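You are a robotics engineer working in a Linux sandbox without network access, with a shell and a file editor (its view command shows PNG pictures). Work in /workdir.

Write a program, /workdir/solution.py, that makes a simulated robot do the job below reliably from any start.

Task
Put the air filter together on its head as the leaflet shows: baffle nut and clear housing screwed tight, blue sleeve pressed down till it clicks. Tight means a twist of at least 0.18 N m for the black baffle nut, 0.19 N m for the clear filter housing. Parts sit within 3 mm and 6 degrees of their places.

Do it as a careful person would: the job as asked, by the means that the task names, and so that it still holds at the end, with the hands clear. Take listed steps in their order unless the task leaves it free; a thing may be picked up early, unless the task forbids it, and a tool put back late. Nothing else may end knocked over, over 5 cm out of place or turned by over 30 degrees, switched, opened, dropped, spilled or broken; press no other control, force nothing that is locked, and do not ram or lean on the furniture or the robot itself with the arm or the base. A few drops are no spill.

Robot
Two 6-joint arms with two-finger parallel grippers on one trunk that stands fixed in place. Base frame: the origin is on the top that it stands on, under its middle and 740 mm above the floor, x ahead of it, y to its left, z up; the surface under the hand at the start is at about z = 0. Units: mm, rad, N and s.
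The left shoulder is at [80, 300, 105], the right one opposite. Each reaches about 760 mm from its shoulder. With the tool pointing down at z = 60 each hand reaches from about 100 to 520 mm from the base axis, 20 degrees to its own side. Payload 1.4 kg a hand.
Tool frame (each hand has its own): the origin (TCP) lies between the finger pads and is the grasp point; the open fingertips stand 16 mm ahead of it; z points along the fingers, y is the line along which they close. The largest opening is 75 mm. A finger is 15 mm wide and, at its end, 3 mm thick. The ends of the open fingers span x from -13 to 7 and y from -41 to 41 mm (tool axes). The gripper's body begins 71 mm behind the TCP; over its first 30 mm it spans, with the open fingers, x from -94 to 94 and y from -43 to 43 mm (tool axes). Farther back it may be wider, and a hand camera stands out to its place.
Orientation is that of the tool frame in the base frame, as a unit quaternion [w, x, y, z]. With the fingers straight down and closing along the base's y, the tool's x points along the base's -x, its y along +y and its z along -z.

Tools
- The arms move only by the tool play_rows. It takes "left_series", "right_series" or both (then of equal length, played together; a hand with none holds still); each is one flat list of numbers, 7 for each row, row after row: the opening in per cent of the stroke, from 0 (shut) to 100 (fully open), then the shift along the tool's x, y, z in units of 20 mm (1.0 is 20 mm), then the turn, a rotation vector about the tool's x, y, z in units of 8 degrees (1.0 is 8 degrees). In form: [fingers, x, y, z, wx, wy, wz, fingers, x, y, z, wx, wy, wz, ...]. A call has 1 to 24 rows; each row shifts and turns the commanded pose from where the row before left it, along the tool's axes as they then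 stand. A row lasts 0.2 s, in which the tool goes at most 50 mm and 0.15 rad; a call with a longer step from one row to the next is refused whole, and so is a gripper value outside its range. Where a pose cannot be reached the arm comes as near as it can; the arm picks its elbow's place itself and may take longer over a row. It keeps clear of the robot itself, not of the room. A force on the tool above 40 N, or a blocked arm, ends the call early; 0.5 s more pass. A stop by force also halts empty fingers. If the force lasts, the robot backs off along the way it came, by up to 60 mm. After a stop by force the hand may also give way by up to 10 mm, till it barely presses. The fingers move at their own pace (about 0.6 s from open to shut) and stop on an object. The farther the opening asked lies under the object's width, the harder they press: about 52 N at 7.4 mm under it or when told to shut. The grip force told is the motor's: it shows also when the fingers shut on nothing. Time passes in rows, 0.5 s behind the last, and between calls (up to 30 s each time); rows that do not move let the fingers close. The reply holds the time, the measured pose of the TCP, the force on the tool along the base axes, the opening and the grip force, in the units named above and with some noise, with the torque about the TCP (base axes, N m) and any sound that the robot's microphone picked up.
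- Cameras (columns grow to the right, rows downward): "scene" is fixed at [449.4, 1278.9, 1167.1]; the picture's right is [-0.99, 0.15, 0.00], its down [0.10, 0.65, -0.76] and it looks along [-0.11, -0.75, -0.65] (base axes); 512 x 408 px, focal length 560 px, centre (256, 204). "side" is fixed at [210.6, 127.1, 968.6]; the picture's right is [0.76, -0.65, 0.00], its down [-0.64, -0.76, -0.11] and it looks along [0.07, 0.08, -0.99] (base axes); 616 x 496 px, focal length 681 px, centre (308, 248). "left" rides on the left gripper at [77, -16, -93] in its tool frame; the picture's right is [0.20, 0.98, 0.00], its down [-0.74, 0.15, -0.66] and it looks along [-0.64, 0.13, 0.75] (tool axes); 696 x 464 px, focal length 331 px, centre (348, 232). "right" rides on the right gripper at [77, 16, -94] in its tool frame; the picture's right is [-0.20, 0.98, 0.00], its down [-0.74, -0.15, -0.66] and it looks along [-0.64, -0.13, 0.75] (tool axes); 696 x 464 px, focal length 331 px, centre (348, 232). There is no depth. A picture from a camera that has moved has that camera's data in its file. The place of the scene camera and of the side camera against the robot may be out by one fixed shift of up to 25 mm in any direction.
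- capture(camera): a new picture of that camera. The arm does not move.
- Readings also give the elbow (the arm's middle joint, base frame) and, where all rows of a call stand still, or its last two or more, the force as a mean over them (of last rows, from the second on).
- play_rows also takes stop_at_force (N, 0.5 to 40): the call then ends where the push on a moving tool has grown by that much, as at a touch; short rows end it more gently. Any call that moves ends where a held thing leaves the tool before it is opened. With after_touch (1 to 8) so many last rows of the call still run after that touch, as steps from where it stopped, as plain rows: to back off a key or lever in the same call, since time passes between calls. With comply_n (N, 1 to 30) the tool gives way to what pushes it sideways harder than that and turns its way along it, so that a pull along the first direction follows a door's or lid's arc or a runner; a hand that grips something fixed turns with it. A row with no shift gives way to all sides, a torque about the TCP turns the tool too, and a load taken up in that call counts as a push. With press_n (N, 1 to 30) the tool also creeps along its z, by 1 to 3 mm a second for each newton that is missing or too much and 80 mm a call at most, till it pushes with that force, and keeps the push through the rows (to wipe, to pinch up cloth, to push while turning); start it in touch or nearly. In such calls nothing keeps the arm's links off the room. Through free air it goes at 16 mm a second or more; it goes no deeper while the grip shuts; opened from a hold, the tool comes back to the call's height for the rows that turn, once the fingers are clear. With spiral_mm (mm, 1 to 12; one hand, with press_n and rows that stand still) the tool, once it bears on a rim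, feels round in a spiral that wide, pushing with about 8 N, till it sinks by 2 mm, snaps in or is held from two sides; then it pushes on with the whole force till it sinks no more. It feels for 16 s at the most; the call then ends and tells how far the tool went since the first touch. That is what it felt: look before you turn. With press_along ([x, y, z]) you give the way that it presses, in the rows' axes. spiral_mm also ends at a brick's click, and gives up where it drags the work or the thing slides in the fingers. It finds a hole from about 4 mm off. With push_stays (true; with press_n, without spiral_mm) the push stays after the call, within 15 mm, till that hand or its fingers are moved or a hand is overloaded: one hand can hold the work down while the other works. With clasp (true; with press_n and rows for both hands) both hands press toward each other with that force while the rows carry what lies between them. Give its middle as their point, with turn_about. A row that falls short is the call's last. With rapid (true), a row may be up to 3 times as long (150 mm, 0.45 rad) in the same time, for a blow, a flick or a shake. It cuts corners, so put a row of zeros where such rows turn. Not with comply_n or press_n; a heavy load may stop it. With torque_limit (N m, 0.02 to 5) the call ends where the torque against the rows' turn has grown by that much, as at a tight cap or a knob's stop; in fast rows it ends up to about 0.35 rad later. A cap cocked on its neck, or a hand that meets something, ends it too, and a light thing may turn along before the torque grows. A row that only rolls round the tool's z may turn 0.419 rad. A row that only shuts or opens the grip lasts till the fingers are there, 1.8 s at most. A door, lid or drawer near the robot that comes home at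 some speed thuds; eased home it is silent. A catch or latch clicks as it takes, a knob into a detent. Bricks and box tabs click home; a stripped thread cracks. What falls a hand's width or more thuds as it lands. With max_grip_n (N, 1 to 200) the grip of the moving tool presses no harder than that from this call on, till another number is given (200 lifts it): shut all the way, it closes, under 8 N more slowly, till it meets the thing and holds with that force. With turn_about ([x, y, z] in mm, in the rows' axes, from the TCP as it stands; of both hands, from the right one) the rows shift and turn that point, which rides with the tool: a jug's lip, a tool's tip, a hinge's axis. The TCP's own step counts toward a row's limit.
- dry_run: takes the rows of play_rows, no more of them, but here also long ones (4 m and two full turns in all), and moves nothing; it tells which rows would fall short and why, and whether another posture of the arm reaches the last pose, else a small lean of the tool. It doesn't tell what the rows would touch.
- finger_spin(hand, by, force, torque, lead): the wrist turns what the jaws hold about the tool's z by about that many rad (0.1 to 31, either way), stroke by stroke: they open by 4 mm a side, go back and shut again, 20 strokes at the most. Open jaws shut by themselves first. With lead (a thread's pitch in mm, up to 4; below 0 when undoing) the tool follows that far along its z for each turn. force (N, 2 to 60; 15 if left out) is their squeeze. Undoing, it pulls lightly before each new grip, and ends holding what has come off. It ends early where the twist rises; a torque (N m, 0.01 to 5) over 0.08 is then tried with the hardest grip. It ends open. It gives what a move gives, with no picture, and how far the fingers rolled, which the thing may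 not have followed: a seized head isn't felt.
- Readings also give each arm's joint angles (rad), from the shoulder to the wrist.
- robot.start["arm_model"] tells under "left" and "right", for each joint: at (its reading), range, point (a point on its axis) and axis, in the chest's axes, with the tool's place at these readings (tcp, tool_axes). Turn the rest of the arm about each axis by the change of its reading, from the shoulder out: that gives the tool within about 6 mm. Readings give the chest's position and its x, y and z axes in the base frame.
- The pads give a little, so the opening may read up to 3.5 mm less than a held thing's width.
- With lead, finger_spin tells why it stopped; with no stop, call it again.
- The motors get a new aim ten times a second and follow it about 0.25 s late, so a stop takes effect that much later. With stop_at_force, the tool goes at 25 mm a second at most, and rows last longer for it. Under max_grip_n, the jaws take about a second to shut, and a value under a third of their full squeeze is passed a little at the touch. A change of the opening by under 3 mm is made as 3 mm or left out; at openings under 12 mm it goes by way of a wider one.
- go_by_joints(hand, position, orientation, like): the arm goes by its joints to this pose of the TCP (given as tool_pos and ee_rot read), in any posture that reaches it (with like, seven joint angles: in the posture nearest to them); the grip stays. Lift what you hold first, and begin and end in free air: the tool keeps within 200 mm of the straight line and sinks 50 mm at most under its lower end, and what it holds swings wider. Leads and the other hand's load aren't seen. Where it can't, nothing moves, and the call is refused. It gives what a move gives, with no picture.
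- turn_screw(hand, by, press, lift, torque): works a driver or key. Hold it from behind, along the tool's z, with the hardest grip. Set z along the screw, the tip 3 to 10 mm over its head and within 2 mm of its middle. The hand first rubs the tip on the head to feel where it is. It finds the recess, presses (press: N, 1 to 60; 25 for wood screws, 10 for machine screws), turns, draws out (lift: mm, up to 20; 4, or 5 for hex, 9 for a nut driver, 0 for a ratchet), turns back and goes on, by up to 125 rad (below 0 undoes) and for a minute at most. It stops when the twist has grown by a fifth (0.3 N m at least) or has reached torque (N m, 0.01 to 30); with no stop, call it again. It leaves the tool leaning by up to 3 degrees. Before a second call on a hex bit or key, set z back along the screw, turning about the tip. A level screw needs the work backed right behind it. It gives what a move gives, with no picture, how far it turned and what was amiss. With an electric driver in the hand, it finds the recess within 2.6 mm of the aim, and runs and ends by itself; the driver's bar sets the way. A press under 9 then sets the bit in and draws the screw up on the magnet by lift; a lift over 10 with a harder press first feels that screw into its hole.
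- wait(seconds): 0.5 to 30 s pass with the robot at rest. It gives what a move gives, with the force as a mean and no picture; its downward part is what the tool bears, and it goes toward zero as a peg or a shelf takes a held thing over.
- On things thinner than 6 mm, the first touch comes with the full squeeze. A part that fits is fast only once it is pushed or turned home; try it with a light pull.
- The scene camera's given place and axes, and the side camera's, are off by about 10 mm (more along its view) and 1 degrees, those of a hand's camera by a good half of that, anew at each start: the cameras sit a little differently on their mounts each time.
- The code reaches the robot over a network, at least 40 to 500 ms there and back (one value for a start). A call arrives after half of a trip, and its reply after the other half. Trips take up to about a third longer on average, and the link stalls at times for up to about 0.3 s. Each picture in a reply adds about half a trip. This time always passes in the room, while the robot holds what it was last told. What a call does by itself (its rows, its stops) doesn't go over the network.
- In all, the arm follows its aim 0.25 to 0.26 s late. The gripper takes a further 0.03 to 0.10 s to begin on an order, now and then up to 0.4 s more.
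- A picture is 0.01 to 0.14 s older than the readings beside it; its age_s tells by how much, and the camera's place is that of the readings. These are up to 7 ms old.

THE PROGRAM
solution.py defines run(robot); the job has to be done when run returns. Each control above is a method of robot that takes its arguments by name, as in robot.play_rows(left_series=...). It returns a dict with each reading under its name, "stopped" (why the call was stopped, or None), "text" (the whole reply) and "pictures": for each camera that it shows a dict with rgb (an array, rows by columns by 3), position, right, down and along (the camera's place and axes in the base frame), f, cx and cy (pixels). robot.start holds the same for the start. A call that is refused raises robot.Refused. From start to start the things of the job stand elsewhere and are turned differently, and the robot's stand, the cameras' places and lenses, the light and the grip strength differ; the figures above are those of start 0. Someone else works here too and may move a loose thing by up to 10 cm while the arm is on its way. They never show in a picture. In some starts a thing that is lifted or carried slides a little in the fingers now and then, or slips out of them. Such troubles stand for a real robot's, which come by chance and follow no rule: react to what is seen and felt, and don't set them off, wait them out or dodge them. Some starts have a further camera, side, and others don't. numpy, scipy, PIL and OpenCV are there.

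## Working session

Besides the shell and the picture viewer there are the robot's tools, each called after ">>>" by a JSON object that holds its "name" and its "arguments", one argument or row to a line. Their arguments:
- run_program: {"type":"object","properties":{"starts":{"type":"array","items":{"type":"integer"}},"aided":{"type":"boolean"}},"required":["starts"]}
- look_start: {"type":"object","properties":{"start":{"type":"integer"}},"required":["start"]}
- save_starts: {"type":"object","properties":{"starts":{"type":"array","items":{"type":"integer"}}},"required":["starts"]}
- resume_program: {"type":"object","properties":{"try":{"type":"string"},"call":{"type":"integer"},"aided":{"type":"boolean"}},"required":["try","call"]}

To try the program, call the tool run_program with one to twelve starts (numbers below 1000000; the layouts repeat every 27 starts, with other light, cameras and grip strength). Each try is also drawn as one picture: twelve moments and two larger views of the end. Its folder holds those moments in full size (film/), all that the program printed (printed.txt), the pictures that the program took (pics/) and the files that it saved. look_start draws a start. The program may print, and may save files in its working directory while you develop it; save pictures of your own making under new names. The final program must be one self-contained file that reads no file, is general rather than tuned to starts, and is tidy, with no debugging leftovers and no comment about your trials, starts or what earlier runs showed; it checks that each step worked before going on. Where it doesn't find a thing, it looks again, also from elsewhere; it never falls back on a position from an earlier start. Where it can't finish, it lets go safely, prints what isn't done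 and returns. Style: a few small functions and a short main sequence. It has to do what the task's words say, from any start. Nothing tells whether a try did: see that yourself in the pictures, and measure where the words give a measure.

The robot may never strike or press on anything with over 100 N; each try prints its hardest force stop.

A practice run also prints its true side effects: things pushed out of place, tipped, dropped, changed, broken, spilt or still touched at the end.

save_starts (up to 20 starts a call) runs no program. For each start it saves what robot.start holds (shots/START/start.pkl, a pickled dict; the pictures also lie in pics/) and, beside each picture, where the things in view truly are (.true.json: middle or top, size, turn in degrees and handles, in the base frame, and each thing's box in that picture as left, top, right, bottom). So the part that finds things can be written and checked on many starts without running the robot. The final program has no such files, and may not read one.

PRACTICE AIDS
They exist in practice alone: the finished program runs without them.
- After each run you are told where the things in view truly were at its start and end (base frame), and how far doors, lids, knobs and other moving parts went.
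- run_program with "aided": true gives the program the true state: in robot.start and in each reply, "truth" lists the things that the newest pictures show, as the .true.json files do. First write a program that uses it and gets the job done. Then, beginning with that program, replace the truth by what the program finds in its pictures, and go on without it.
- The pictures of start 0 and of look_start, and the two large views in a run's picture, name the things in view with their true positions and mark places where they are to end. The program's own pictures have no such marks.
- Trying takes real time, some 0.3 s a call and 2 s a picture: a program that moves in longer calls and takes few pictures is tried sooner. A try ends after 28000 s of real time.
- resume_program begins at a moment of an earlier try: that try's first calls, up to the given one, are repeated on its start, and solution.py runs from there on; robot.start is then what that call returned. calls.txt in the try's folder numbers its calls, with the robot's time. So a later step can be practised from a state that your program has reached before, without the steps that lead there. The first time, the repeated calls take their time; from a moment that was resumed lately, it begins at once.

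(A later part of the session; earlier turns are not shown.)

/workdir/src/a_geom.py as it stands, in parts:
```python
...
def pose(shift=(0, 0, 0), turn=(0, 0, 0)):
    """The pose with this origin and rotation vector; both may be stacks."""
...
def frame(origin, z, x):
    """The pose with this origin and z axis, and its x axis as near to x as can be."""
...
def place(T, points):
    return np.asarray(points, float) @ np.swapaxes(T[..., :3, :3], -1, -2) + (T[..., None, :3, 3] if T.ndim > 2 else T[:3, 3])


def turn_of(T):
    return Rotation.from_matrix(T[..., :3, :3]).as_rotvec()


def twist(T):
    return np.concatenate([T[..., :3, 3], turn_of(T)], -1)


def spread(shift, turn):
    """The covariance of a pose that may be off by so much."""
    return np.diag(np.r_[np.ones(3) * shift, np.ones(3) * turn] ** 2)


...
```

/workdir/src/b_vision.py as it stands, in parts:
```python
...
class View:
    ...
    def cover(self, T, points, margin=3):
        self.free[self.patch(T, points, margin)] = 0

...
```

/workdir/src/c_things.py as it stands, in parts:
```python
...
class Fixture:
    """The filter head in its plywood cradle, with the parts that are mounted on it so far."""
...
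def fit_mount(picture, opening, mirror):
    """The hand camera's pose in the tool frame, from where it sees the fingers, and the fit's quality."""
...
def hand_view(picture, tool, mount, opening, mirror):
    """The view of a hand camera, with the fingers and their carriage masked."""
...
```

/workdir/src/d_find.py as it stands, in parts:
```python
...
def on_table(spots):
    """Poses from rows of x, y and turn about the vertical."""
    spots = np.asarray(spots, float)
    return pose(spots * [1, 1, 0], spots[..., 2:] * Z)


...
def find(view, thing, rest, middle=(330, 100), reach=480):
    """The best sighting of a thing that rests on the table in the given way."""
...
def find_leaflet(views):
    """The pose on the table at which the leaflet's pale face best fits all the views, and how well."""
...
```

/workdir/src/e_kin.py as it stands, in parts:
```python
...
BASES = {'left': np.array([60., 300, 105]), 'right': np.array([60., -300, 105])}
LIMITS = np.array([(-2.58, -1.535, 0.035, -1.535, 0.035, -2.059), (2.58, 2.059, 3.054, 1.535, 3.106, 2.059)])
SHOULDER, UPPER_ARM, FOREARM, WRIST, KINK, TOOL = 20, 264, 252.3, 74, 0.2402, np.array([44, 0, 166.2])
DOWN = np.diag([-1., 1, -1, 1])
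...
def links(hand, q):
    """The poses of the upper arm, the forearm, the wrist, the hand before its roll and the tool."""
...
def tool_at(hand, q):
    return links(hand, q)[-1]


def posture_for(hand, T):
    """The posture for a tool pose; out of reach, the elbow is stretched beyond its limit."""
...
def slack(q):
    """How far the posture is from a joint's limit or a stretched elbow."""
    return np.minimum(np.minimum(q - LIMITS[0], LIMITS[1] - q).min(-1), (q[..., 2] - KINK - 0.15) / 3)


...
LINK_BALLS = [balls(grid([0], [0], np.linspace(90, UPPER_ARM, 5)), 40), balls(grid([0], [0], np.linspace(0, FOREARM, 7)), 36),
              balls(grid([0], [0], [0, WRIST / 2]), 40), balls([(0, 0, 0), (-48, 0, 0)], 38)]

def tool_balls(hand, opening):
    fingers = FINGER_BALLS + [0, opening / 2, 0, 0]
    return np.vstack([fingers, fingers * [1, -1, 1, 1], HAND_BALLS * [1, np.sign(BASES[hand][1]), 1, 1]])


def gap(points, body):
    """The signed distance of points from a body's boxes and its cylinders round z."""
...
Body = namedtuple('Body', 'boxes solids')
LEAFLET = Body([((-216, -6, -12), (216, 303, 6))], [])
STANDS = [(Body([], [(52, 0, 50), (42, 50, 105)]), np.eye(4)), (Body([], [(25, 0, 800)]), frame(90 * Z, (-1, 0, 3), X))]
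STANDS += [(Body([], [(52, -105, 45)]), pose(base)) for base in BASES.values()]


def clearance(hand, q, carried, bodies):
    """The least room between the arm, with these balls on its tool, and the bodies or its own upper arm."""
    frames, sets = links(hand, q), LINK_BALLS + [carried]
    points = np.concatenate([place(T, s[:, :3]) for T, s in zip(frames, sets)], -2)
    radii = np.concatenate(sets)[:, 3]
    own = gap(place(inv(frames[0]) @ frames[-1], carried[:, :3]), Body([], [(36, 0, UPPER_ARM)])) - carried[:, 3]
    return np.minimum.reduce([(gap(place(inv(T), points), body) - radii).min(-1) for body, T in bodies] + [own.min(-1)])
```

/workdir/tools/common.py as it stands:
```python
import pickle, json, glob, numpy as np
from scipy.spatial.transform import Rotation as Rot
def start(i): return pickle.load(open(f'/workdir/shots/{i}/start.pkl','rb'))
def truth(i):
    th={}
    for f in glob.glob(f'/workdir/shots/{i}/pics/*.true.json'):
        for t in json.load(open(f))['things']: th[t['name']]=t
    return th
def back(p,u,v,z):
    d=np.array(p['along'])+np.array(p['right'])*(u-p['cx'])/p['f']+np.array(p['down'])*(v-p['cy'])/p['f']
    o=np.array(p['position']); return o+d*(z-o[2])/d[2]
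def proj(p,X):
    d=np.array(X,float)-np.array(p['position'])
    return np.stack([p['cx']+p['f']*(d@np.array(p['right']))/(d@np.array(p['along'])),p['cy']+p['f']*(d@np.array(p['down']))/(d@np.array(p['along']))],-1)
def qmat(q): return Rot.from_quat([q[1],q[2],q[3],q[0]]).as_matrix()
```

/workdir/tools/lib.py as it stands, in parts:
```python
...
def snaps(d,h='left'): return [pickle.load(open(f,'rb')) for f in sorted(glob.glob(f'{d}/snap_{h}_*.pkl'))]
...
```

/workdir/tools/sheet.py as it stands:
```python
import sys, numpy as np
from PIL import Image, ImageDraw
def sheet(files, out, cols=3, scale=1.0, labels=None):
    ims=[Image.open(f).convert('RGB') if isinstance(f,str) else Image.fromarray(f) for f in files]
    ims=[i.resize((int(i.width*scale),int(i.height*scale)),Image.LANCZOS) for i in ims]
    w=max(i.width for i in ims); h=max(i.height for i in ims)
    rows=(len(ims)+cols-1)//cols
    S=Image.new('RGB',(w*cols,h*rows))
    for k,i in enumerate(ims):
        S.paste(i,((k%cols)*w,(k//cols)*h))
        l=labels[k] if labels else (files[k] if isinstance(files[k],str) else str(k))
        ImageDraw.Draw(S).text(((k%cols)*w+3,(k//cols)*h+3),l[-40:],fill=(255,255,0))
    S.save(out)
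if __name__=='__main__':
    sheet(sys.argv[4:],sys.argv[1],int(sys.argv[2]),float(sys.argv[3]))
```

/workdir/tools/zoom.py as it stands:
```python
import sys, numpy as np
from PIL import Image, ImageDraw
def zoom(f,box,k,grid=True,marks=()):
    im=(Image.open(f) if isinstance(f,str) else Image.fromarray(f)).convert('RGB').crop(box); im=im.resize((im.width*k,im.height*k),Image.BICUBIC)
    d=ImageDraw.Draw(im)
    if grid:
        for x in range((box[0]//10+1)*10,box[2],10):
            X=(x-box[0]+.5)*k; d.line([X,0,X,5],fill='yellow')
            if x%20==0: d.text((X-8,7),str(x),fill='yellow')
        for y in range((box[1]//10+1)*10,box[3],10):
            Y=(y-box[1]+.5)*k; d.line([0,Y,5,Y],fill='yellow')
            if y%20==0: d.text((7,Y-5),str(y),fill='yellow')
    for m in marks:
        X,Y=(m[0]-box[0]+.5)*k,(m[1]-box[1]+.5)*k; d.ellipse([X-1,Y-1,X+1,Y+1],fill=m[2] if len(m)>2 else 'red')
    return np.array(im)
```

View /workdir/view/a.png

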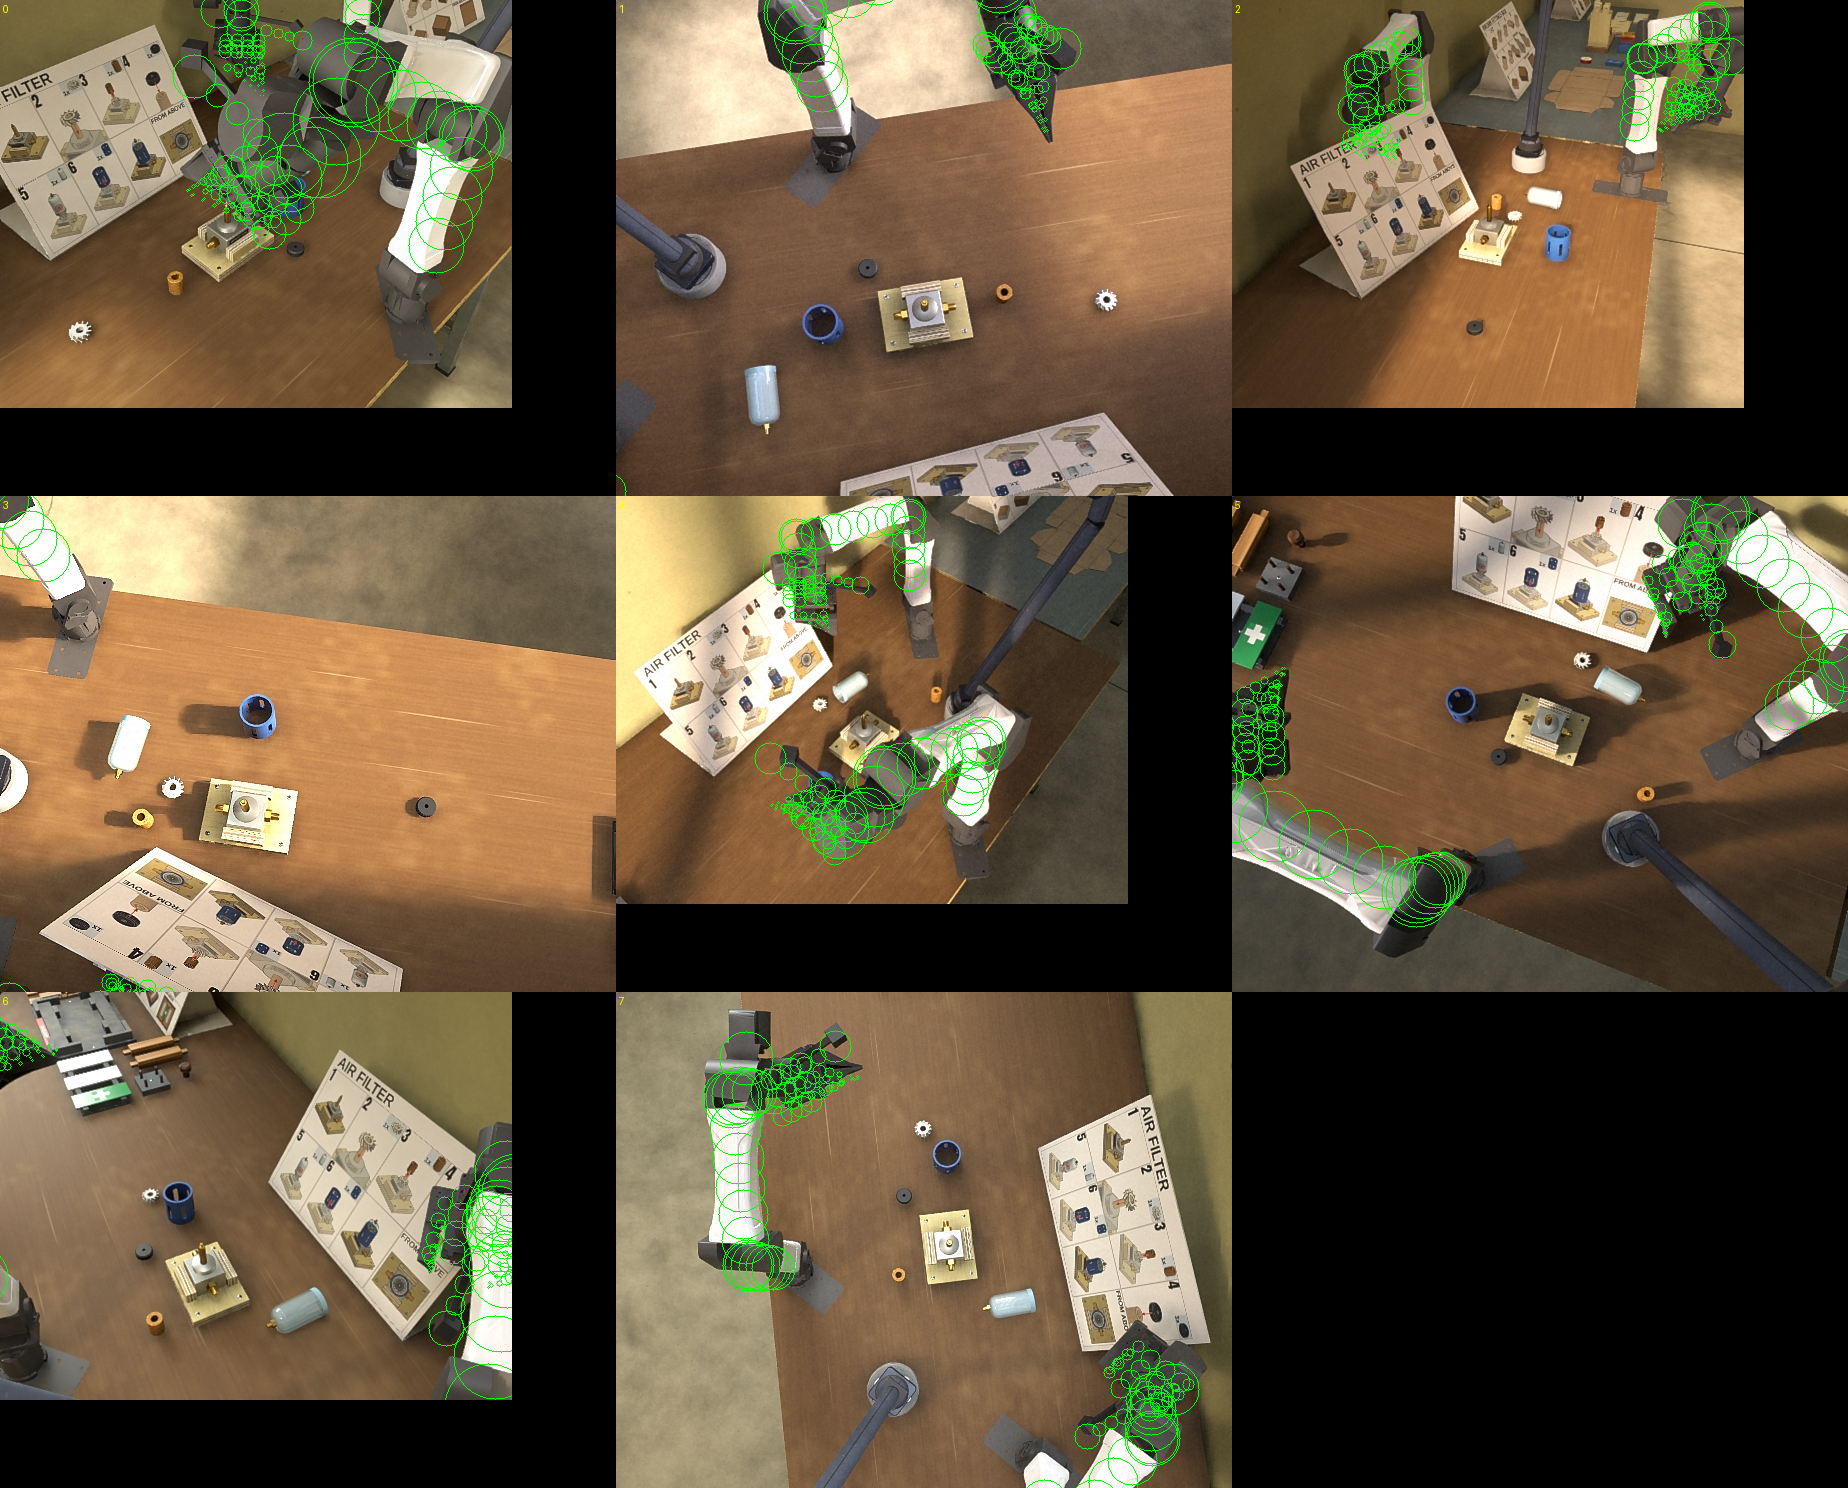

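```bash
cd /workdir; sed -i 's/balls(\[(0, 0, 0), (-48, 0, 0)\], 38)/balls([(0, 0, 0), (-58, 0, 0)], 38)/' src/e_kin.py
cat > src/f_route.py <<'E'


# ---------------------------------------------------------------- routes

HIGH = np.array([0, -0.05, 1.29, 1.48, np.pi / 2, 0])
ABOVE_PARTS = (Body([((-2000, -2000, -500), (2000, 2000, 45))], []), np.eye(4))
TABLE = (Body([((-2000, -2000, -500), (2000, 2000, 0))], []), np.eye(4))
RANDOM = np.random.default_rng(0)


def through(corners, steps):
    """Postures along straight legs in joint space; corners is (..., number of corners, 6)."""
    share = np.linspace(0, 1, steps + 1)[1:, None]
    legs = corners[..., :-1, None, :] * (1 - share) + corners[..., 1:, None, :] * share
    return legs.reshape(corners.shape[:-2] + (-1, 6))


def route(hand, start, goal, carried, bodies, room=30):
    """The corners of a short way that keeps this much room, or near its ends as much as they leave; and its shortfall."""
    ends = np.array([start, goal])
    places = tool_at(hand, ends)[:, :3, 3]

    def shortfall(corners, steps):
        q = through(corners, steps)
        away = np.linalg.norm(tool_at(hand, q)[..., None, :3, 3] - places, axis=-1)
        misses = []
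        for group in (bodies, [ABOVE_PARTS]):
            need = np.minimum((clearance(hand, ends, carried, group) - 3 + 0.2 * away).min(-1), room)
            misses.append((need - clearance(hand, q, carried, group)).max(-1))
        return np.maximum(np.maximum(*misses), 0)

    best = ends, shortfall(ends, 40)
    for wide in np.linspace(0.15, 1.3, 10):
        if best[1] == 0:
            break
        along = np.sort(RANDOM.uniform(-0.2, 1.2, (24, 2, 1)).clip(0, 1), 1)
        vias = start + along * (goal - start)
        vias[..., 1:4] += (HIGH - vias)[..., 1:4] * RANDOM.uniform(0.3, 1, (24, 2, 1)) * min(wide, 1)
        vias = np.clip(vias + RANDOM.normal(0, 0.25 * wide, vias.shape), *(LIMITS + [[0.1], [-0.1]]))
        vias[..., 2] = np.maximum(vias[..., 2], KINK + 0.4)
        ways = np.concatenate([np.tile(start, (24, 1, 1)), vias, np.tile(goal, (24, 1, 1))], 1)
        way = ways[np.argmin(20 * shortfall(ways, 10) + np.abs(np.diff(ways, axis=1)).sum((1, 2)))]
        best = min(best, (way, shortfall(way, 25)), key=lambda found: found[1])
    return best
E
cat > /tmp/main.py <<'E'

import pickle
np.set_printoptions(precision=2,suppress=True,linewidth=170)
def toolpose(r,h):
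    q=r[h+'_ee_rot']; return pose(r[h+'_tool_pos'],Rotation.from_quat([q[1],q[2],q[3],q[0]]).as_rotvec())
class A:
    def __init__(s,robot,h): s.robot,s.h,s.r,s.grip,s.n=robot,h,robot.start,100,0
    @property
    def T(s): return toolpose(s.r,s.h)
    @property
    def q(s): return posture_for(s.h,s.T)
    def rows(s,rows,**kw):
        for i in range(0,len(rows),24):
            s.r=s.robot.play_rows(**{s.h+'_series':[float(x) for r in rows[i:i+24] for x in r]},**kw)
            if s.r['stopped']: print(s.r['stopped']); break
    def corners(s,C):
        P=tool_at(s.h,np.vstack([C[:1],through(np.array(C),100)])); d=twist(inv(P[:-1])@P[1:])
        c=np.r_[0,np.cumsum(np.maximum(np.linalg.norm(d[:,:3],axis=1)/35,np.linalg.norm(d[:,3:],axis=1)/0.12))]
        P=P[np.minimum(np.searchsorted(c,np.linspace(0,c[-1],int(c[-1])+2)),len(P)-1)]; d=twist(inv(P[:-1])@P[1:])
        s.rows([[s.grip,*(x[:3]/20),*(x[3:]/(8*DEG))] for x in d])
    def pic(s): return s.robot.capture(camera=s.h)['pictures'][s.h]
    def snap(s,tag):
        p=s.pic(); pickle.dump(dict(tag=tag,cam=s.h,pic=p,r={k:v for k,v in s.r.items() if k!='pictures'}),open(f'snap_{s.h}_{s.n:03d}.pkl','wb')); s.n+=1; return p
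def run(robot):
    a=A(robot,'left')
    a.corners([a.q,HIGH])
    ms=[]
    for o in (75,52,28):
        a.grip=o/.75; a.rows([[a.grip,0,0,0,0,0,0]]); ms.append(fit_mount(a.snap('finger'),a.r['left_opening'],1))
    mount=max(ms,key=lambda m:m[1])[0]
    a.grip=0; a.rows([[0,0,0,0,0,0,0]],max_grip_n=5)
    views=[]
    for j in (-55,-35,-15,5,30):
        a.corners([a.q,np.array([j*DEG,-.05,1.29,1.48,.93,2.0])]); views.append(hand_view(a.snap('survey'),a.T,mount,a.r['left_opening'],1))
    TL,m=find_leaflet(views); F=Fixture()
    for v in views: v.cover(TL@LEAFLET_FACE,LEAFLET_EDGES[:,0],0)
    TF=max((find(v,F,F.upright) for v in views),key=lambda s:s.score).pose; TF=on_table([*TF[:2,3],turn_of(TF)[2]])
    print(TF)
    qr=posture_for('right',toolpose(a.r,'right'))
    bodies=STANDS+[(LEAFLET,TL@LEAFLET_FACE),(F,TF),(Body([],[(130,-50,300)]),tool_at('right',qr)@DOWN)]
    carried=tool_balls('left',0)
    Q=RANDOM.uniform(*LIMITS,(400000,6)); Q[:,0]=RANDOM.uniform(-.6,1.6,len(Q)); Q=Q[slack(Q)>0.06]
    T=tool_at('left',Q); C=T@mount; p=place(inv(C),[TF[:3,3]+30*Z])[:,0]; u=p[:,:2]/p[:,2:]
    ok=(p[:,2]>170)&(p[:,2]<380)&(abs(u[:,0])<.6)&(u[:,1]>-.45)&(u[:,1]<np.maximum(-.25,abs(u[:,0])-.45))&(T[:,2,2]<-.6)&(C[:,2,3]>190)&(np.linalg.norm(C[:,:2,3]-TF[:2,3],axis=1)<C[:,2,3])
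    Q=Q[ok]; Q=Q[clearance('left',Q,carried,bodies+[ABOVE_PARTS])>45]; print(len(Q))
    for q in Q[:36]:
        C,miss=route('left',a.q,q,carried,bodies,45)
        if miss>10: print('skip',miss); continue
        a.corners(C); a.corners([a.q,q]); a.snap('cal'); print(len(C),q,a.q-q)
E
cat src/[a-y]_*.py /tmp/main.py > solution.py
```

```text
(no output)
```

>>> {"name": "run_program", "arguments": {
  "starts": [4,19,30,34]
}}

```text
start 4: the program ran to its end; ended at 23 s after 18 calls; force stops 0; side effects: none; picture: runs/009_start4/film.png
truly, at the start (base frame, mm): white swirl ring middle [198.0, 98.0, 5.0], turned 122.0 degrees; bronze filter element middle [430.0, 59.0, 16.0], turned -104.0 degrees; black baffle nut middle [555.0, 453.0, 6.0], turned -112.0 degrees; clear filter housing middle [194.0, -35.0, 23.0], turned -14.0 degrees; blue guard sleeve middle [247.0, 217.0, 31.0], turned 134.0 degrees; filter leaflet middle [584.0, -23.0, 133.0], turned -133.0 degrees
truly, at the end (base frame, mm): white swirl ring middle [198.0, 98.0, 5.0], turned 122.0 degrees; bronze filter element middle [430.0, 59.0, 16.0], turned -104.0 degrees; black baffle nut middle [555.0, 453.0, 6.0], turned -112.0 degrees; clear filter housing middle [194.0, -35.0, 23.0], turned -14.0 degrees; blue guard sleeve middle [247.0, 217.0, 31.0], turned 134.0 degrees; filter leaflet middle [584.0, -23.0, 133.0], turned -133.0 degrees
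[[  0.71  -0.71   0.   364.45]
 [  0.71   0.71   0.   145.36]
 [  0.     0.     1.     0.  ]
 [  0.     0.     0.     1.  ]]
0

start 19: the program ran to its end; ended at 19 s after 18 calls; force stops 0; side effects: none; picture: runs/009_start19/film.png
truly, at the start (base frame, mm): white swirl ring middle [586.0, 350.0, 5.0], turned 128.0 degrees; bronze filter element middle [444.0, 259.0, 16.0], turned 9.0 degrees; black baffle nut middle [235.0, 167.0, 6.0], turned 160.0 degrees; clear filter housing middle [233.0, -99.0, 23.0], turned 45.0 degrees; blue guard sleeve middle [239.0, 48.0, 31.0], turned -25.0 degrees; filter leaflet middle [612.0, -28.0, 133.0], turned -131.0 degrees
truly, at the end (base frame, mm): white swirl ring middle [586.0, 350.0, 5.0], turned 128.0 degrees; bronze filter element middle [444.0, 259.0, 16.0], turned 9.0 degrees; black baffle nut middle [235.0, 167.0, 6.0], turned 160.0 degrees; clear filter housing middle [233.0, -99.0, 23.0], turned 45.0 degrees; blue guard sleeve middle [239.0, 48.0, 31.0], turned -25.0 degrees; filter leaflet middle [612.0, -28.0, 133.0], turned -131.0 degrees
[[  0.71  -0.71   0.   360.68]
 [  0.71   0.71   0.   149.11]
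 [  0.     0.     1.     0.  ]
 [  0.     0.     0.     1.  ]]
0

start 30: the program ran to its end; ended at 22 s after 18 calls; force stops 0; side effects: none; picture: runs/009_start30/film.png
truly, at the start (base frame, mm): white swirl ring middle [560.0, 381.0, 5.0], turned 166.0 degrees; bronze filter element middle [255.0, -129.0, 16.0], turned 67.0 degrees; black baffle nut middle [236.0, 301.0, 6.0], turned 148.0 degrees; clear filter housing middle [234.0, 169.0, 23.0], turned 154.0 degrees; blue guard sleeve middle [400.0, 44.0, 31.0], turned 19.0 degrees; filter leaflet middle [619.0, -14.0, 133.0], turned -143.0 degrees
truly, at the end (base frame, mm): white swirl ring middle [560.0, 381.0, 5.0], turned 166.0 degrees; bronze filter element middle [255.0, -129.0, 16.0], turned 67.0 degrees; black baffle nut middle [236.0, 301.0, 6.0], turned 148.0 degrees; clear filter housing middle [234.0, 169.0, 23.0], turned 154.0 degrees; blue guard sleeve middle [400.0, 44.0, 31.0], turned 19.0 degrees; filter leaflet middle [619.0, -14.0, 133.0], turned -143.0 degrees
[[  0.71  -0.71   0.   360.34]
 [  0.71   0.71   0.   160.96]
 [  0.     0.     1.     0.  ]
 [  0.     0.     0.     1.  ]]
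0

start 34: the program ran to its end; ended at 20 s after 18 calls; force stops 0; side effects: none; picture: runs/009_start34/film.png
truly, at the start (base frame, mm): white swirl ring middle [456.0, 318.0, 5.0], turned 28.0 degrees; bronze filter element middle [427.0, 23.0, 16.0], turned -108.0 degrees; black baffle nut middle [481.0, 235.0, 6.0], turned -106.0 degrees; clear filter housing middle [239.0, 225.0, 23.0], turned 26.0 degrees; blue guard sleeve middle [302.0, 4.0, 31.0], turned 65.0 degrees; filter leaflet middle [589.0, -13.0, 133.0], turned -135.0 degrees
truly, at the end (base frame, mm): white swirl ring middle [456.0, 318.0, 5.0], turned 28.0 degrees; bronze filter element middle [427.0, 23.0, 16.0], turned -108.0 degrees; black baffle nut middle [481.0, 235.0, 6.0], turned -106.0 degrees; clear filter housing middle [239.0, 225.0, 23.0], turned 26.0 degrees; blue guard sleeve middle [302.0, 4.0, 31.0], turned 65.0 degrees; filter leaflet middle [589.0, -13.0, 133.0], turned -135.0 degrees
[[  0.69  -0.73   0.   371.05]
 [  0.73   0.69   0.   152.61]
 [  0.     0.     1.     0.  ]
 [  0.     0.     0.     1.  ]]
0
```

```bash
cd /workdir; python3 - <<'E'
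s=open('src/e_kin.py').read()
s=s.replace("""STANDS = [(Body([], [(52, 0, 50), (42, 50, 105)]), np.eye(4)), (Body([], [(25, 0, 800)]), frame(90 * Z, (-1, 0, 3), X))]
STANDS += [(Body([], [(52, -105, 45)]), pose(base)) for base in BASES.values()]
""","""MAST = [(Body([], [(52, 0, 50), (42, 50, 105)]), np.eye(4)), (Body([], [(25, 0, 800)]), frame(90 * Z, (-1, 0, 3), X))]
ARM_FOOT, ARM_LINK = Body([], [(50, -105, 45)]), Body([], [(38, 0, UPPER_ARM)])
""")
i=s.index("    own = gap(")
s=s[:i]+"""    own = np.minimum(gap(place(inv(frames[0]) @ frames[-1], carried[:, :3]), ARM_LINK),
                     gap(points[..., -len(carried):, :] - BASES[hand], ARM_FOOT)) - carried[:, 3]
    return np.minimum.reduce([(gap(place(inv(T), points), body) - radii).min(-1) for body, T in bodies] + [own.min(-1)])
"""
open('src/e_kin.py','w').write(s)
E
sed -i 's/STANDS/MAST/' /tmp/main.py; cat src/[a-y]_*.py /tmp/main.py > solution.py
```

```text
(no output)
```

>>> {"name": "run_program", "arguments": {
  "starts": [4,19,30,34]
}}

```text
start 4: the program ran to its end; ended at 221 s after 135 calls; force stops 0; side effects: none; picture: runs/010_start4/film.png
truly, at the start (base frame, mm): white swirl ring middle [198.0, 98.0, 5.0], turned 122.0 degrees; bronze filter element middle [430.0, 59.0, 16.0], turned -104.0 degrees; black baffle nut middle [555.0, 453.0, 6.0], turned -112.0 degrees; clear filter housing middle [194.0, -35.0, 23.0], turned -14.0 degrees; blue guard sleeve middle [247.0, 217.0, 31.0], turned 134.0 degrees; filter leaflet middle [584.0, -23.0, 133.0], turned -133.0 degrees
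truly, at the end (base frame, mm): white swirl ring middle [198.0, 98.0, 5.0], turned 122.0 degrees; bronze filter element middle [430.0, 59.0, 16.0], turned -104.0 degrees; black baffle nut middle [555.0, 453.0, 6.0], turned -112.0 degrees; clear filter housing middle [194.0, -35.0, 23.0], turned -14.0 degrees; blue guard sleeve middle [247.0, 217.0, 31.0], turned 134.0 degrees; filter leaflet middle [584.0, -23.0, 133.0], turned -133.0 degrees
 -0. -0.]
2 [0.86 0.08 1.54 1.13 1.88 0.76] [ 0.  0.  0. -0. -0.  0.]
2 [ 0.25 -0.54  1.79  1.4   1.11 -0.17] [-0.    0.   -0.01  0.01 -0.   -0.  ]
2 [ 0.86 -0.62  2.26  0.98  2.01  1.84] [-0.  0.  0.  0. -0.  0.]
4 [-0.24 -0.14  2.32  0.45  0.91  1.71] [ 0.  0. -0.  0. -0. -0.]
2 [ 0.43 -0.55  1.93  1.13  1.28  0.71] [ 0.   -0.01  0.   -0.    0.   -0.  ]
2 [-0.25 -0.26  1.99  1.25  1.08  0.28] [ 0.    0.   -0.    0.01  0.    0.  ]
2 [ 0.4  -0.02  1.44  1.02  1.26  1.59] [-0.   -0.    0.01 -0.01 -0.    0.  ]
2 [ 0.64 -0.6   1.83  1.32  1.58  0.94] [ 0.01 -0.    0.   -0.    0.02  0.01]
2 [0.81 0.03 1.68 0.82 1.89 1.66] [-0. -0.  0. -0. -0. -0.]
2 [ 0.45  0.09  1.14  1.29  1.96 -1.78] [-0.  0. -0.  0. -0.  0.]
2 [ 0.58 -0.64  1.95  1.25  1.82 -0.87] [-0.01 -0.    0.    0.   -0.01 -0.01]
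2 [ 0.81 -0.05  1.78  1.13  2.44 -0.83] [-0.    0.   -0.   -0.    0.01  0.  ]
2 [ 0.99 -0.15  2.11  0.67  1.98 -1.9 ] [-0.  0.  0.  0. -0. -0.]
2 [ 1.27 -0.1   1.71  1.25  2.4  -1.49] [-0.   -0.    0.   -0.01  0.   -0.  ]
2 [ 0.48 -0.35  1.93  0.99  1.44  0.49] [ 0.   -0.    0.   -0.    0.01  0.  ]
2 [ 0.59 -0.52  2.21  0.87  1.66 -1.24] [ 0.  0.  0. -0. -0. -0.]
2 [ 1.07  0.06  1.61  1.34  2.36 -0.91] [-0.    0.   -0.    0.    0.01  0.  ]
2 [ 1.44 -0.92  2.31  1.33  2.31 -1.47] [0.   0.   0.   0.01 0.   0.01]
4 [-0.46 -0.76  2.22  1.15  0.93  1.72] [ 0.   -0.01  0.    0.    0.    0.01]
2 [ 0.21 -0.2   1.92  0.95  1.6  -0.75] [-0.    0.   -0.01  0.    0.   -0.  ]
4 [ 0.15  0.32  1.52  1.46  0.78 -0.42] [ 0.  0. -0.  0.  0. -0.]
2 [-0.26  0.08  1.63  1.11  0.73  1.04] [ 0.   -0.    0.   -0.01  0.    0.01]
2 [ 0.3  -0.25  1.8   1.19  1.58 -0.86] [ 0.   -0.01  0.01  0.    0.   -0.  ]
2 [ 0.81 -0.02  1.92  0.75  2.05 -1.35] [ 0.  0. -0.  0. -0.  0.]
4 [ 0.06 -0.2   1.48  1.42  0.82  0.85] [-0. -0.  0.  0. -0.  0.]
2 [ 0.25 -0.23  1.46  1.46  1.52 -1.65] [-0.  0. -0.  0.  0.  0.]
2 [ 0.25 -0.1   1.66  1.37  1.25 -0.46] [ 0.   -0.    0.01 -0.    0.    0.  ]
2 [ 0.84 -0.08  1.63  1.27  1.98 -1.01] [-0.  0. -0.  0.  0. -0.]
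2 [ 0.2  -0.72  2.4   0.58  1.29  1.57] [ 0.01 -0.    0.   -0.    0.01  0.01]
2 [ 0.62 -0.36  1.74  1.2   2.01 -1.19] [-0.01 -0.    0.   -0.   -0.01 -0.01]
2 [-0.49 -0.62  2.11  1.3   0.83  1.12] [-0.   -0.01  0.    0.    0.    0.  ]
2 [-0.01 -0.96  2.22  1.3   1.15  1.06] [ 0.01 -0.01  0.   -0.    0.    0.  ]
4 [ 1.28  0.18  1.97  1.29  2.34 -0.47] [ 0.   -0.    0.   -0.   -0.   -0.01]
2 [ 0.68 -0.2   1.9   1.17  2.03  0.03] [-0.   -0.    0.   -0.   -0.01  0.  ]

start 19: the program crashed; ended at 115 s after 84 calls; force stops 0; side effects: none; picture: runs/010_start19/film.png
truly, at the start (base frame, mm): white swirl ring middle [586.0, 350.0, 5.0], turned 128.0 degrees; bronze filter element middle [444.0, 259.0, 16.0], turned 9.0 degrees; black baffle nut middle [235.0, 167.0, 6.0], turned 160.0 degrees; clear filter housing middle [233.0, -99.0, 23.0], turned 45.0 degrees; blue guard sleeve middle [239.0, 48.0, 31.0], turned -25.0 degrees; filter leaflet middle [612.0, -28.0, 133.0], turned -131.0 degrees
truly, at the end (base frame, mm): white swirl ring middle [586.0, 350.0, 5.0], turned 128.0 degrees; bronze filter element middle [444.0, 259.0, 16.0], turned 9.0 degrees; black baffle nut middle [235.0, 167.0, 6.0], turned 160.0 degrees; clear filter housing middle [233.0, -99.0, 23.0], turned 45.0 degrees; blue guard sleeve middle [239.0, 48.0, 31.0], turned -25.0 degrees; filter leaflet middle [612.0, -28.0, 133.0], turned -131.0 degrees
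  1.     0.  ]
 [  0.     0.     0.     1.  ]]
224
2 [ 0.35  0.12  1.63  1.07  1.39 -1.54] [ 0.  0. -0. -0.  0.  0.]
2 [-0.09 -0.55  1.9   1.06  1.04 -1.79] [-0.   -0.    0.01 -0.01 -0.01 -0.  ]
2 [0.86 0.08 1.54 1.13 1.88 0.76] [-0.    0.    0.01  0.   -0.   -0.  ]
2 [ 0.25 -0.54  1.79  1.4   1.11 -0.17] [ 0. -0.  0. -0.  0.  0.]
2 [ 0.86 -0.62  2.26  0.98  2.01  1.84] [-0.  0. -0.  0. -0.  0.]
4 [-0.24 -0.14  2.32  0.45  0.91  1.71] [ 0.   -0.    0.01 -0.01  0.    0.  ]
2 [ 0.55 -0.39  1.68  1.44  1.69  1.28] [-0.   -0.   -0.    0.   -0.   -0.01]
2 [ 0.43 -0.55  1.93  1.13  1.28  0.71] [-0.  0. -0.  0. -0.  0.]
2 [ 1.34 -0.63  1.71  1.47  2.22 -1.48] [-0.   -0.    0.   -0.    0.   -0.01]
2 [-0.25 -0.26  1.99  1.25  1.08  0.28] [-0. -0.  0.  0.  0. -0.]
2 [ 0.64 -0.6   1.83  1.32  1.58  0.94] [-0. -0.  0. -0. -0. -0.]
2 [ 0.58 -0.64  1.95  1.25  1.82 -0.87] [ 0.  0.  0. -0.  0. -0.]
2 [ 1.27 -0.1   1.71  1.25  2.4  -1.49] [-0.  0. -0.  0.  0. -0.]
2 [ 0.48 -0.35  1.93  0.99  1.44  0.49] [-0.   -0.    0.   -0.   -0.01 -0.  ]
2 [ 0.27 -0.25  1.89  1.07  0.85  0.27] [ 0.  0. -0. -0.  0.  0.]
2 [ 0.59 -0.52  2.21  0.87  1.66 -1.24] [-0.01 -0.    0.01 -0.   -0.01 -0.01]
2 [ 0.45 -0.4   2.2   1.27  1.62 -1.67] [-0.  0. -0. -0. -0. -0.]
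2 [ 1.07  0.06  1.61  1.34  2.36 -0.91] [ 0.    0.   -0.    0.    0.01  0.01]
2 [0.5  0.03 1.52 1.39 1.75 1.48] [ 0. -0.  0. -0.  0.  0.]
4 [ 1.44 -0.92  2.31  1.33  2.31 -1.47] [ 0.01 -0.    0.   -0.    0.    0.01]
Traceback (most recent call last):
  File "solution.py", line 613, in run
    a.corners(C); a.corners([a.q,q]); a.snap('cal'); print(len(C),q,a.q-q)
    ~~~~~~~~~^^^
  File "solution.py", line 584, in corners
    s.rows([[s.grip,*(x[:3]/20),*(x[3:]/(8*DEG))] for x in d])
    ~~~~~~^^^^^^^^^^^^^^^^^^^^^^^^^^^^^^^^^^^^^^^^^^^^^^^^^^^^
  File "solution.py", line 578, in rows
    s.r=s.robot.play_rows(**{s.h+'_series':[float(x) for r in rows[i:i+24] for x in r]},**kw)
        ~~~~~~~~~~~~~~~~~^^^^^^^^^^^^^^^^^^^^^^^^^^^^^^^^^^^^^^^^^^^^^^^^^^^^^^^^^^^^^^^^^^^^
Refused: row 12 steps farther than a row can; nothing moved

start 30: the program crashed; ended at 165 s after 103 calls; force stops 0; side effects: none; picture: runs/010_start30/film.png
truly, at the start (base frame, mm): white swirl ring middle [560.0, 381.0, 5.0], turned 166.0 degrees; bronze filter element middle [255.0, -129.0, 16.0], turned 67.0 degrees; black baffle nut middle [236.0, 301.0, 6.0], turned 148.0 degrees; clear filter housing middle [234.0, 169.0, 23.0], turned 154.0 degrees; blue guard sleeve middle [400.0, 44.0, 31.0], turned 19.0 degrees; filter leaflet middle [619.0, -14.0, 133.0], turned -143.0 degrees
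truly, at the end (base frame, mm): white swirl ring middle [560.0, 381.0, 5.0], turned 166.0 degrees; bronze filter element middle [255.0, -129.0, 16.0], turned 67.0 degrees; black baffle nut middle [236.0, 301.0, 6.0], turned 148.0 degrees; clear filter housing middle [234.0, 169.0, 23.0], turned 154.0 degrees; blue guard sleeve middle [400.0, 44.0, 31.0], turned 19.0 degrees; filter leaflet middle [619.0, -14.0, 133.0], turned -143.0 degrees
01 -0.  ]
4 [-0.24 -0.14  2.32  0.45  0.91  1.71] [ 0.    0.    0.   -0.01 -0.    0.  ]
4 [ 0.55 -0.39  1.68  1.44  1.69  1.28] [-0.   -0.    0.    0.   -0.   -0.01]
2 [ 0.43 -0.55  1.93  1.13  1.28  0.71] [ 0.    0.    0.    0.    0.   -0.01]
2 [-0.25 -0.26  1.99  1.25  1.08  0.28] [ 0. -0.  0. -0. -0.  0.]
2 [-0.21 -0.58  2.64  0.38  0.96  1.21] [ 0.   -0.    0.    0.01  0.    0.01]
2 [ 0.64 -0.6   1.83  1.32  1.58  0.94] [-0.01 -0.    0.   -0.01 -0.   -0.01]
2 [ 0.58 -0.64  1.95  1.25  1.82 -0.87] [-0.   -0.    0.    0.   -0.   -0.01]
2 [ 0.81 -0.05  1.78  1.13  2.44 -0.83] [-0.  0. -0. -0. -0. -0.]
2 [ 1.27 -0.1   1.71  1.25  2.4  -1.49] [ 0.    0.   -0.    0.    0.    0.01]
2 [ 0.48 -0.35  1.93  0.99  1.44  0.49] [-0.   -0.01  0.01 -0.   -0.01  0.  ]
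2 [ 0.17 -0.71  2.12  0.94  1.36  1.2 ] [ 0.01 -0.01  0.01 -0.    0.01  0.01]
4 [ 0.59 -0.52  2.21  0.87  1.66 -1.24] [ 0.  0. -0.  0.  0. -0.]
2 [ 0.45 -0.4   2.2   1.27  1.62 -1.67] [-0.01  0.   -0.    0.    0.   -0.01]
2 [ 1.07  0.06  1.61  1.34  2.36 -0.91] [-0.   -0.   -0.    0.   -0.01  0.  ]
2 [0.5  0.03 1.52 1.39 1.75 1.48] [-0. -0.  0. -0. -0.  0.]
4 [ 1.44 -0.92  2.31  1.33  2.31 -1.47] [-0.  0.  0.  0. -0. -0.]
4 [-0.46 -0.76  2.22  1.15  0.93  1.72] [-0.   -0.    0.   -0.   -0.01 -0.  ]
2 [ 0.21 -0.2   1.92  0.95  1.6  -0.75] [-0.  0. -0.  0. -0. -0.]
4 [ 0.15  0.32  1.52  1.46  0.78 -0.42] [ 0.  0. -0. -0.  0. -0.]
2 [ 1.07 -0.45  2.17  1.03  2.24 -1.64] [-0. -0.  0.  0. -0.  0.]
Traceback (most recent call last):
  File "solution.py", line 613, in run
    a.corners(C); a.corners([a.q,q]); a.snap('cal'); print(len(C),q,a.q-q)
    ~~~~~~~~~^^^
  File "solution.py", line 584, in corners
    s.rows([[s.grip,*(x[:3]/20),*(x[3:]/(8*DEG))] for x in d])
    ~~~~~~^^^^^^^^^^^^^^^^^^^^^^^^^^^^^^^^^^^^^^^^^^^^^^^^^^^^
  File "solution.py", line 578, in rows
    s.r=s.robot.play_rows(**{s.h+'_series':[float(x) for r in rows[i:i+24] for x in r]},**kw)
        ~~~~~~~~~~~~~~~~~^^^^^^^^^^^^^^^^^^^^^^^^^^^^^^^^^^^^^^^^^^^^^^^^^^^^^^^^^^^^^^^^^^^^
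Refused: row 1 steps farther than a row can; nothing moved

start 34: the program crashed; ended at 119 s after 85 calls; force stops 0; side effects: none; picture: runs/010_start34/film.png
truly, at the start (base frame, mm): white swirl ring middle [456.0, 318.0, 5.0], turned 28.0 degrees; bronze filter element middle [427.0, 23.0, 16.0], turned -108.0 degrees; black baffle nut middle [481.0, 235.0, 6.0], turned -106.0 degrees; clear filter housing middle [239.0, 225.0, 23.0], turned 26.0 degrees; blue guard sleeve middle [302.0, 4.0, 31.0], turned 65.0 degrees; filter leaflet middle [589.0, -13.0, 133.0], turned -135.0 degrees
truly, at the end (base frame, mm): white swirl ring middle [456.0, 318.0, 5.0], turned 28.0 degrees; bronze filter element middle [427.0, 23.0, 16.0], turned -108.0 degrees; black baffle nut middle [481.0, 235.0, 6.0], turned -106.0 degrees; clear filter housing middle [239.0, 225.0, 23.0], turned 26.0 degrees; blue guard sleeve middle [302.0, 4.0, 31.0], turned 65.0 degrees; filter leaflet middle [589.0, -13.0, 133.0], turned -135.0 degrees
0.08 1.54 1.13 1.88 0.76] [ 0.  0. -0. -0.  0.  0.]
2 [ 0.25 -0.54  1.79  1.4   1.11 -0.17] [ 0.    0.   -0.    0.01  0.   -0.  ]
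2 [ 0.86 -0.62  2.26  0.98  2.01  1.84] [-0. -0.  0. -0. -0.  0.]
4 [-0.24 -0.14  2.32  0.45  0.91  1.71] [ 0.    0.    0.01 -0.01  0.    0.  ]
4 [ 0.55 -0.39  1.68  1.44  1.69  1.28] [-0.    0.   -0.01  0.   -0.01 -0.  ]
2 [ 0.43 -0.55  1.93  1.13  1.28  0.71] [-0.   -0.   -0.    0.   -0.01 -0.01]
2 [-0.25 -0.26  1.99  1.25  1.08  0.28] [ 0.    0.01 -0.    0.    0.    0.  ]
2 [ 0.64 -0.6   1.83  1.32  1.58  0.94] [-0.    0.   -0.    0.   -0.   -0.01]
2 [ 0.45  0.09  1.14  1.29  1.96 -1.78] [ 0.    0.   -0.01  0.    0.    0.01]
2 [ 0.58 -0.64  1.95  1.25  1.82 -0.87] [-0.    0.   -0.    0.   -0.01  0.  ]
2 [ 0.81 -0.05  1.78  1.13  2.44 -0.83] [-0.  0.  0. -0.  0. -0.]
2 [ 1.27 -0.1   1.71  1.25  2.4  -1.49] [ 0.   -0.01  0.01 -0.    0.   -0.01]
2 [ 0.48 -0.35  1.93  0.99  1.44  0.49] [-0.01  0.    0.    0.   -0.01 -0.  ]
2 [ 0.59 -0.52  2.21  0.87  1.66 -1.24] [-0.01 -0.01  0.01 -0.01 -0.   -0.01]
2 [ 1.07  0.06  1.61  1.34  2.36 -0.91] [ 0.    0.   -0.    0.01  0.    0.  ]
2 [ 1.44 -0.92  2.31  1.33  2.31 -1.47] [-0.02 -0.   -0.   -0.02 -0.02 -0.03]
4 [-0.46 -0.76  2.22  1.15  0.93  1.72] [-0.    0.    0.01 -0.01 -0.    0.  ]
2 [ 0.21 -0.2   1.92  0.95  1.6  -0.75] [-0.  0. -0. -0. -0.  0.]
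2 [ 0.15  0.32  1.52  1.46  0.78 -0.42] [0. 0. 0. 0. 0. 0.]
2 [ 1.07 -0.45  2.17  1.03  2.24 -1.64] [-0.  0. -0. -0. -0. -0.]
Traceback (most recent call last):
  File "solution.py", line 613, in run
    a.corners(C); a.corners([a.q,q]); a.snap('cal'); print(len(C),q,a.q-q)
    ~~~~~~~~~^^^
  File "solution.py", line 584, in corners
    s.rows([[s.grip,*(x[:3]/20),*(x[3:]/(8*DEG))] for x in d])
    ~~~~~~^^^^^^^^^^^^^^^^^^^^^^^^^^^^^^^^^^^^^^^^^^^^^^^^^^^^
  File "solution.py", line 578, in rows
    s.r=s.robot.play_rows(**{s.h+'_series':[float(x) for r in rows[i:i+24] for x in r]},**kw)
        ~~~~~~~~~~~~~~~~~^^^^^^^^^^^^^^^^^^^^^^^^^^^^^^^^^^^^^^^^^^^^^^^^^^^^^^^^^^^^^^^^^^^^
Refused: row 1 steps farther than a row can; nothing moved
```

```bash
cd /workdir; cat > /tmp/t.py <<'E'
exec(open('/workdir/tools/lib.py').read())
out={}
for d in sorted(glob.glob('runs/010_start*')):
    S=snaps(d); m=max([fit_mount(s['pic'],s['r']['left_opening'],1) for s in S[:3]],key=lambda m:m[1])[0]; F=Fixture(); D=[]
    for s in S[3:]:
        T=toolpose(s['r'],'left'); v=hand_view(s['pic'],T,m,s['r']['left_opening'],1)
        f=find(v,F,F.upright,(360,155),70)
        if f.score<0.4: continue
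        g=v.fit(f.pose,F.outline,f.pose,spread(20,8*DEG),(3,2,2,2))
        D.append(dict(q=posture_for('left',T),rel=inv(v.camera)@g.pose,C=g.doubt,share=g.share,tag=s['tag'],TF=g.pose))
    out[d]=(m,D); print(d,len(S)-3,len(D),np.array([x['share'] for x in D]), np.median([np.sqrt(np.diag(x['C']))*[1,1,1,57,57,57] for x in D],0))
pickle.dump(out,open('/tmp/cal.pkl','wb'))
E
python3 /tmp/t.py
cat > /tmp/t2.py <<'E'
exec(open('/workdir/tools/lib.py').read())
from scipy.optimize import least_squares
out=pickle.load(open('/tmp/cal.pkl','rb'))
def torques(q):
    L=links('left',q); ms=[(0,(0,0,130),1.2),(1,(0,0,125),1.0),(2,(0,0,40),0.45),(3,(-20,0,0),0.4),(4,(-30,0,-110),0.6)]
    ax=[None,L[0][:3,1],L[1][:3,1],L[2][:3,1],-L[3][:3,0],-L[3][:3,2]]; org=[None,L[0][:3,3],L[1][:3,3],L[2][:3,3],L[3][:3,3],L[3][:3,3]]
    t=np.zeros(6)
    for j in range(1,6):
        for k,c,m in ms:
            if k>=j-1: t[j]+=np.cross((place(L[k],c)-org[j])/1000,[0,0,-9.81*m])@ax[j]
    return t
for d,(m,D) in out.items():
    D=[x for x in D if x['share']>0.55]
    T0=D[0]['TF']; f0=np.r_[T0[:2,3],turn_of(T0)[2]]
    for x in D:
        x['t']=torques(x['q']); x['W']=np.linalg.cholesky(inv(x['C']+spread(.3,.1*DEG))).T
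        if x['TF'][:3,0]@T0[:3,0]<0: x['rel']=x['rel']@pose(turn=np.pi*Z); A=np.diag([-1,-1,1,-1,-1,1]); x['W']=x['W']@A
    for name,use in [('off',(0,0)),('off+sag',(1,0)),('off+sign',(0,1)),('off+sag+sign',(1,1))]:
        def errs(p):
            return np.array([twist(inv(x['rel'])@inv(tool_at('left',x['q']+(p[:6]+use[0]*p[6:12]*x['t']+use[1]*p[12:18]*np.tanh(x['t']/0.05))*DEG)@m@pose(p[18:21],p[21:24]*DEG))@on_table(f0+p[24:27]*[1,1,DEG])) for x in D])
        def res(p): return np.r_[np.concatenate([x['W']@e for x,e in zip(D,errs(p))]),p[:18]/3,p[18:21]/1,p[21:24]/.4]
        r=least_squares(res,np.zeros(27),loss='soft_l1',f_scale=2); p=r.x; e=errs(p)
        print(d[-7:],name,'cost %.0f'%r.cost,'rms',np.sqrt((e**2).mean(0))*[1,1,1,57,57,57],'\n     off',p[:6],'sag',p[6:12]*use[0],'sign',p[12:18]*use[1],'\n     mount',p[18:24],'fix',(f0+p[24:27]*[1,1,DEG])/[1,1,DEG])
print(np.array([x['t'] for x in D]).std(0),np.array([x['t'] for x in D]).mean(0))
E
python3 /tmp/t2.py
```

```text
runs/010_start19 25 0 [] nan
runs/010_start30 31 1 [0.8] [0.43 0.27 1.31 0.31 0.36 0.21]
runs/010_start34 26 8 [0.83 0.81 0.76 0.81 0.92 0.9  0.78 0.88] [0.18 0.18 0.49 0.2  0.17 0.13]
runs/010_start4 41 0 [] nan
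numpy/_core/fromnumeric.py:3860: RuntimeWarning: Mean of empty slice.
  return _methods._mean(a, axis=axis, dtype=dtype,
numpy/_core/_methods.py:144: RuntimeWarning: invalid value encountered in scalar divide
  ret = ret.dtype.type(ret / rcount)
Traceback (most recent call last):
  File "/tmp/t2.py", line 14, in <module>
    T0=D[0]['TF']; f0=np.r_[T0[:2,3],turn_of(T0)[2]]
       ~^^^
IndexError: list index out of range
```

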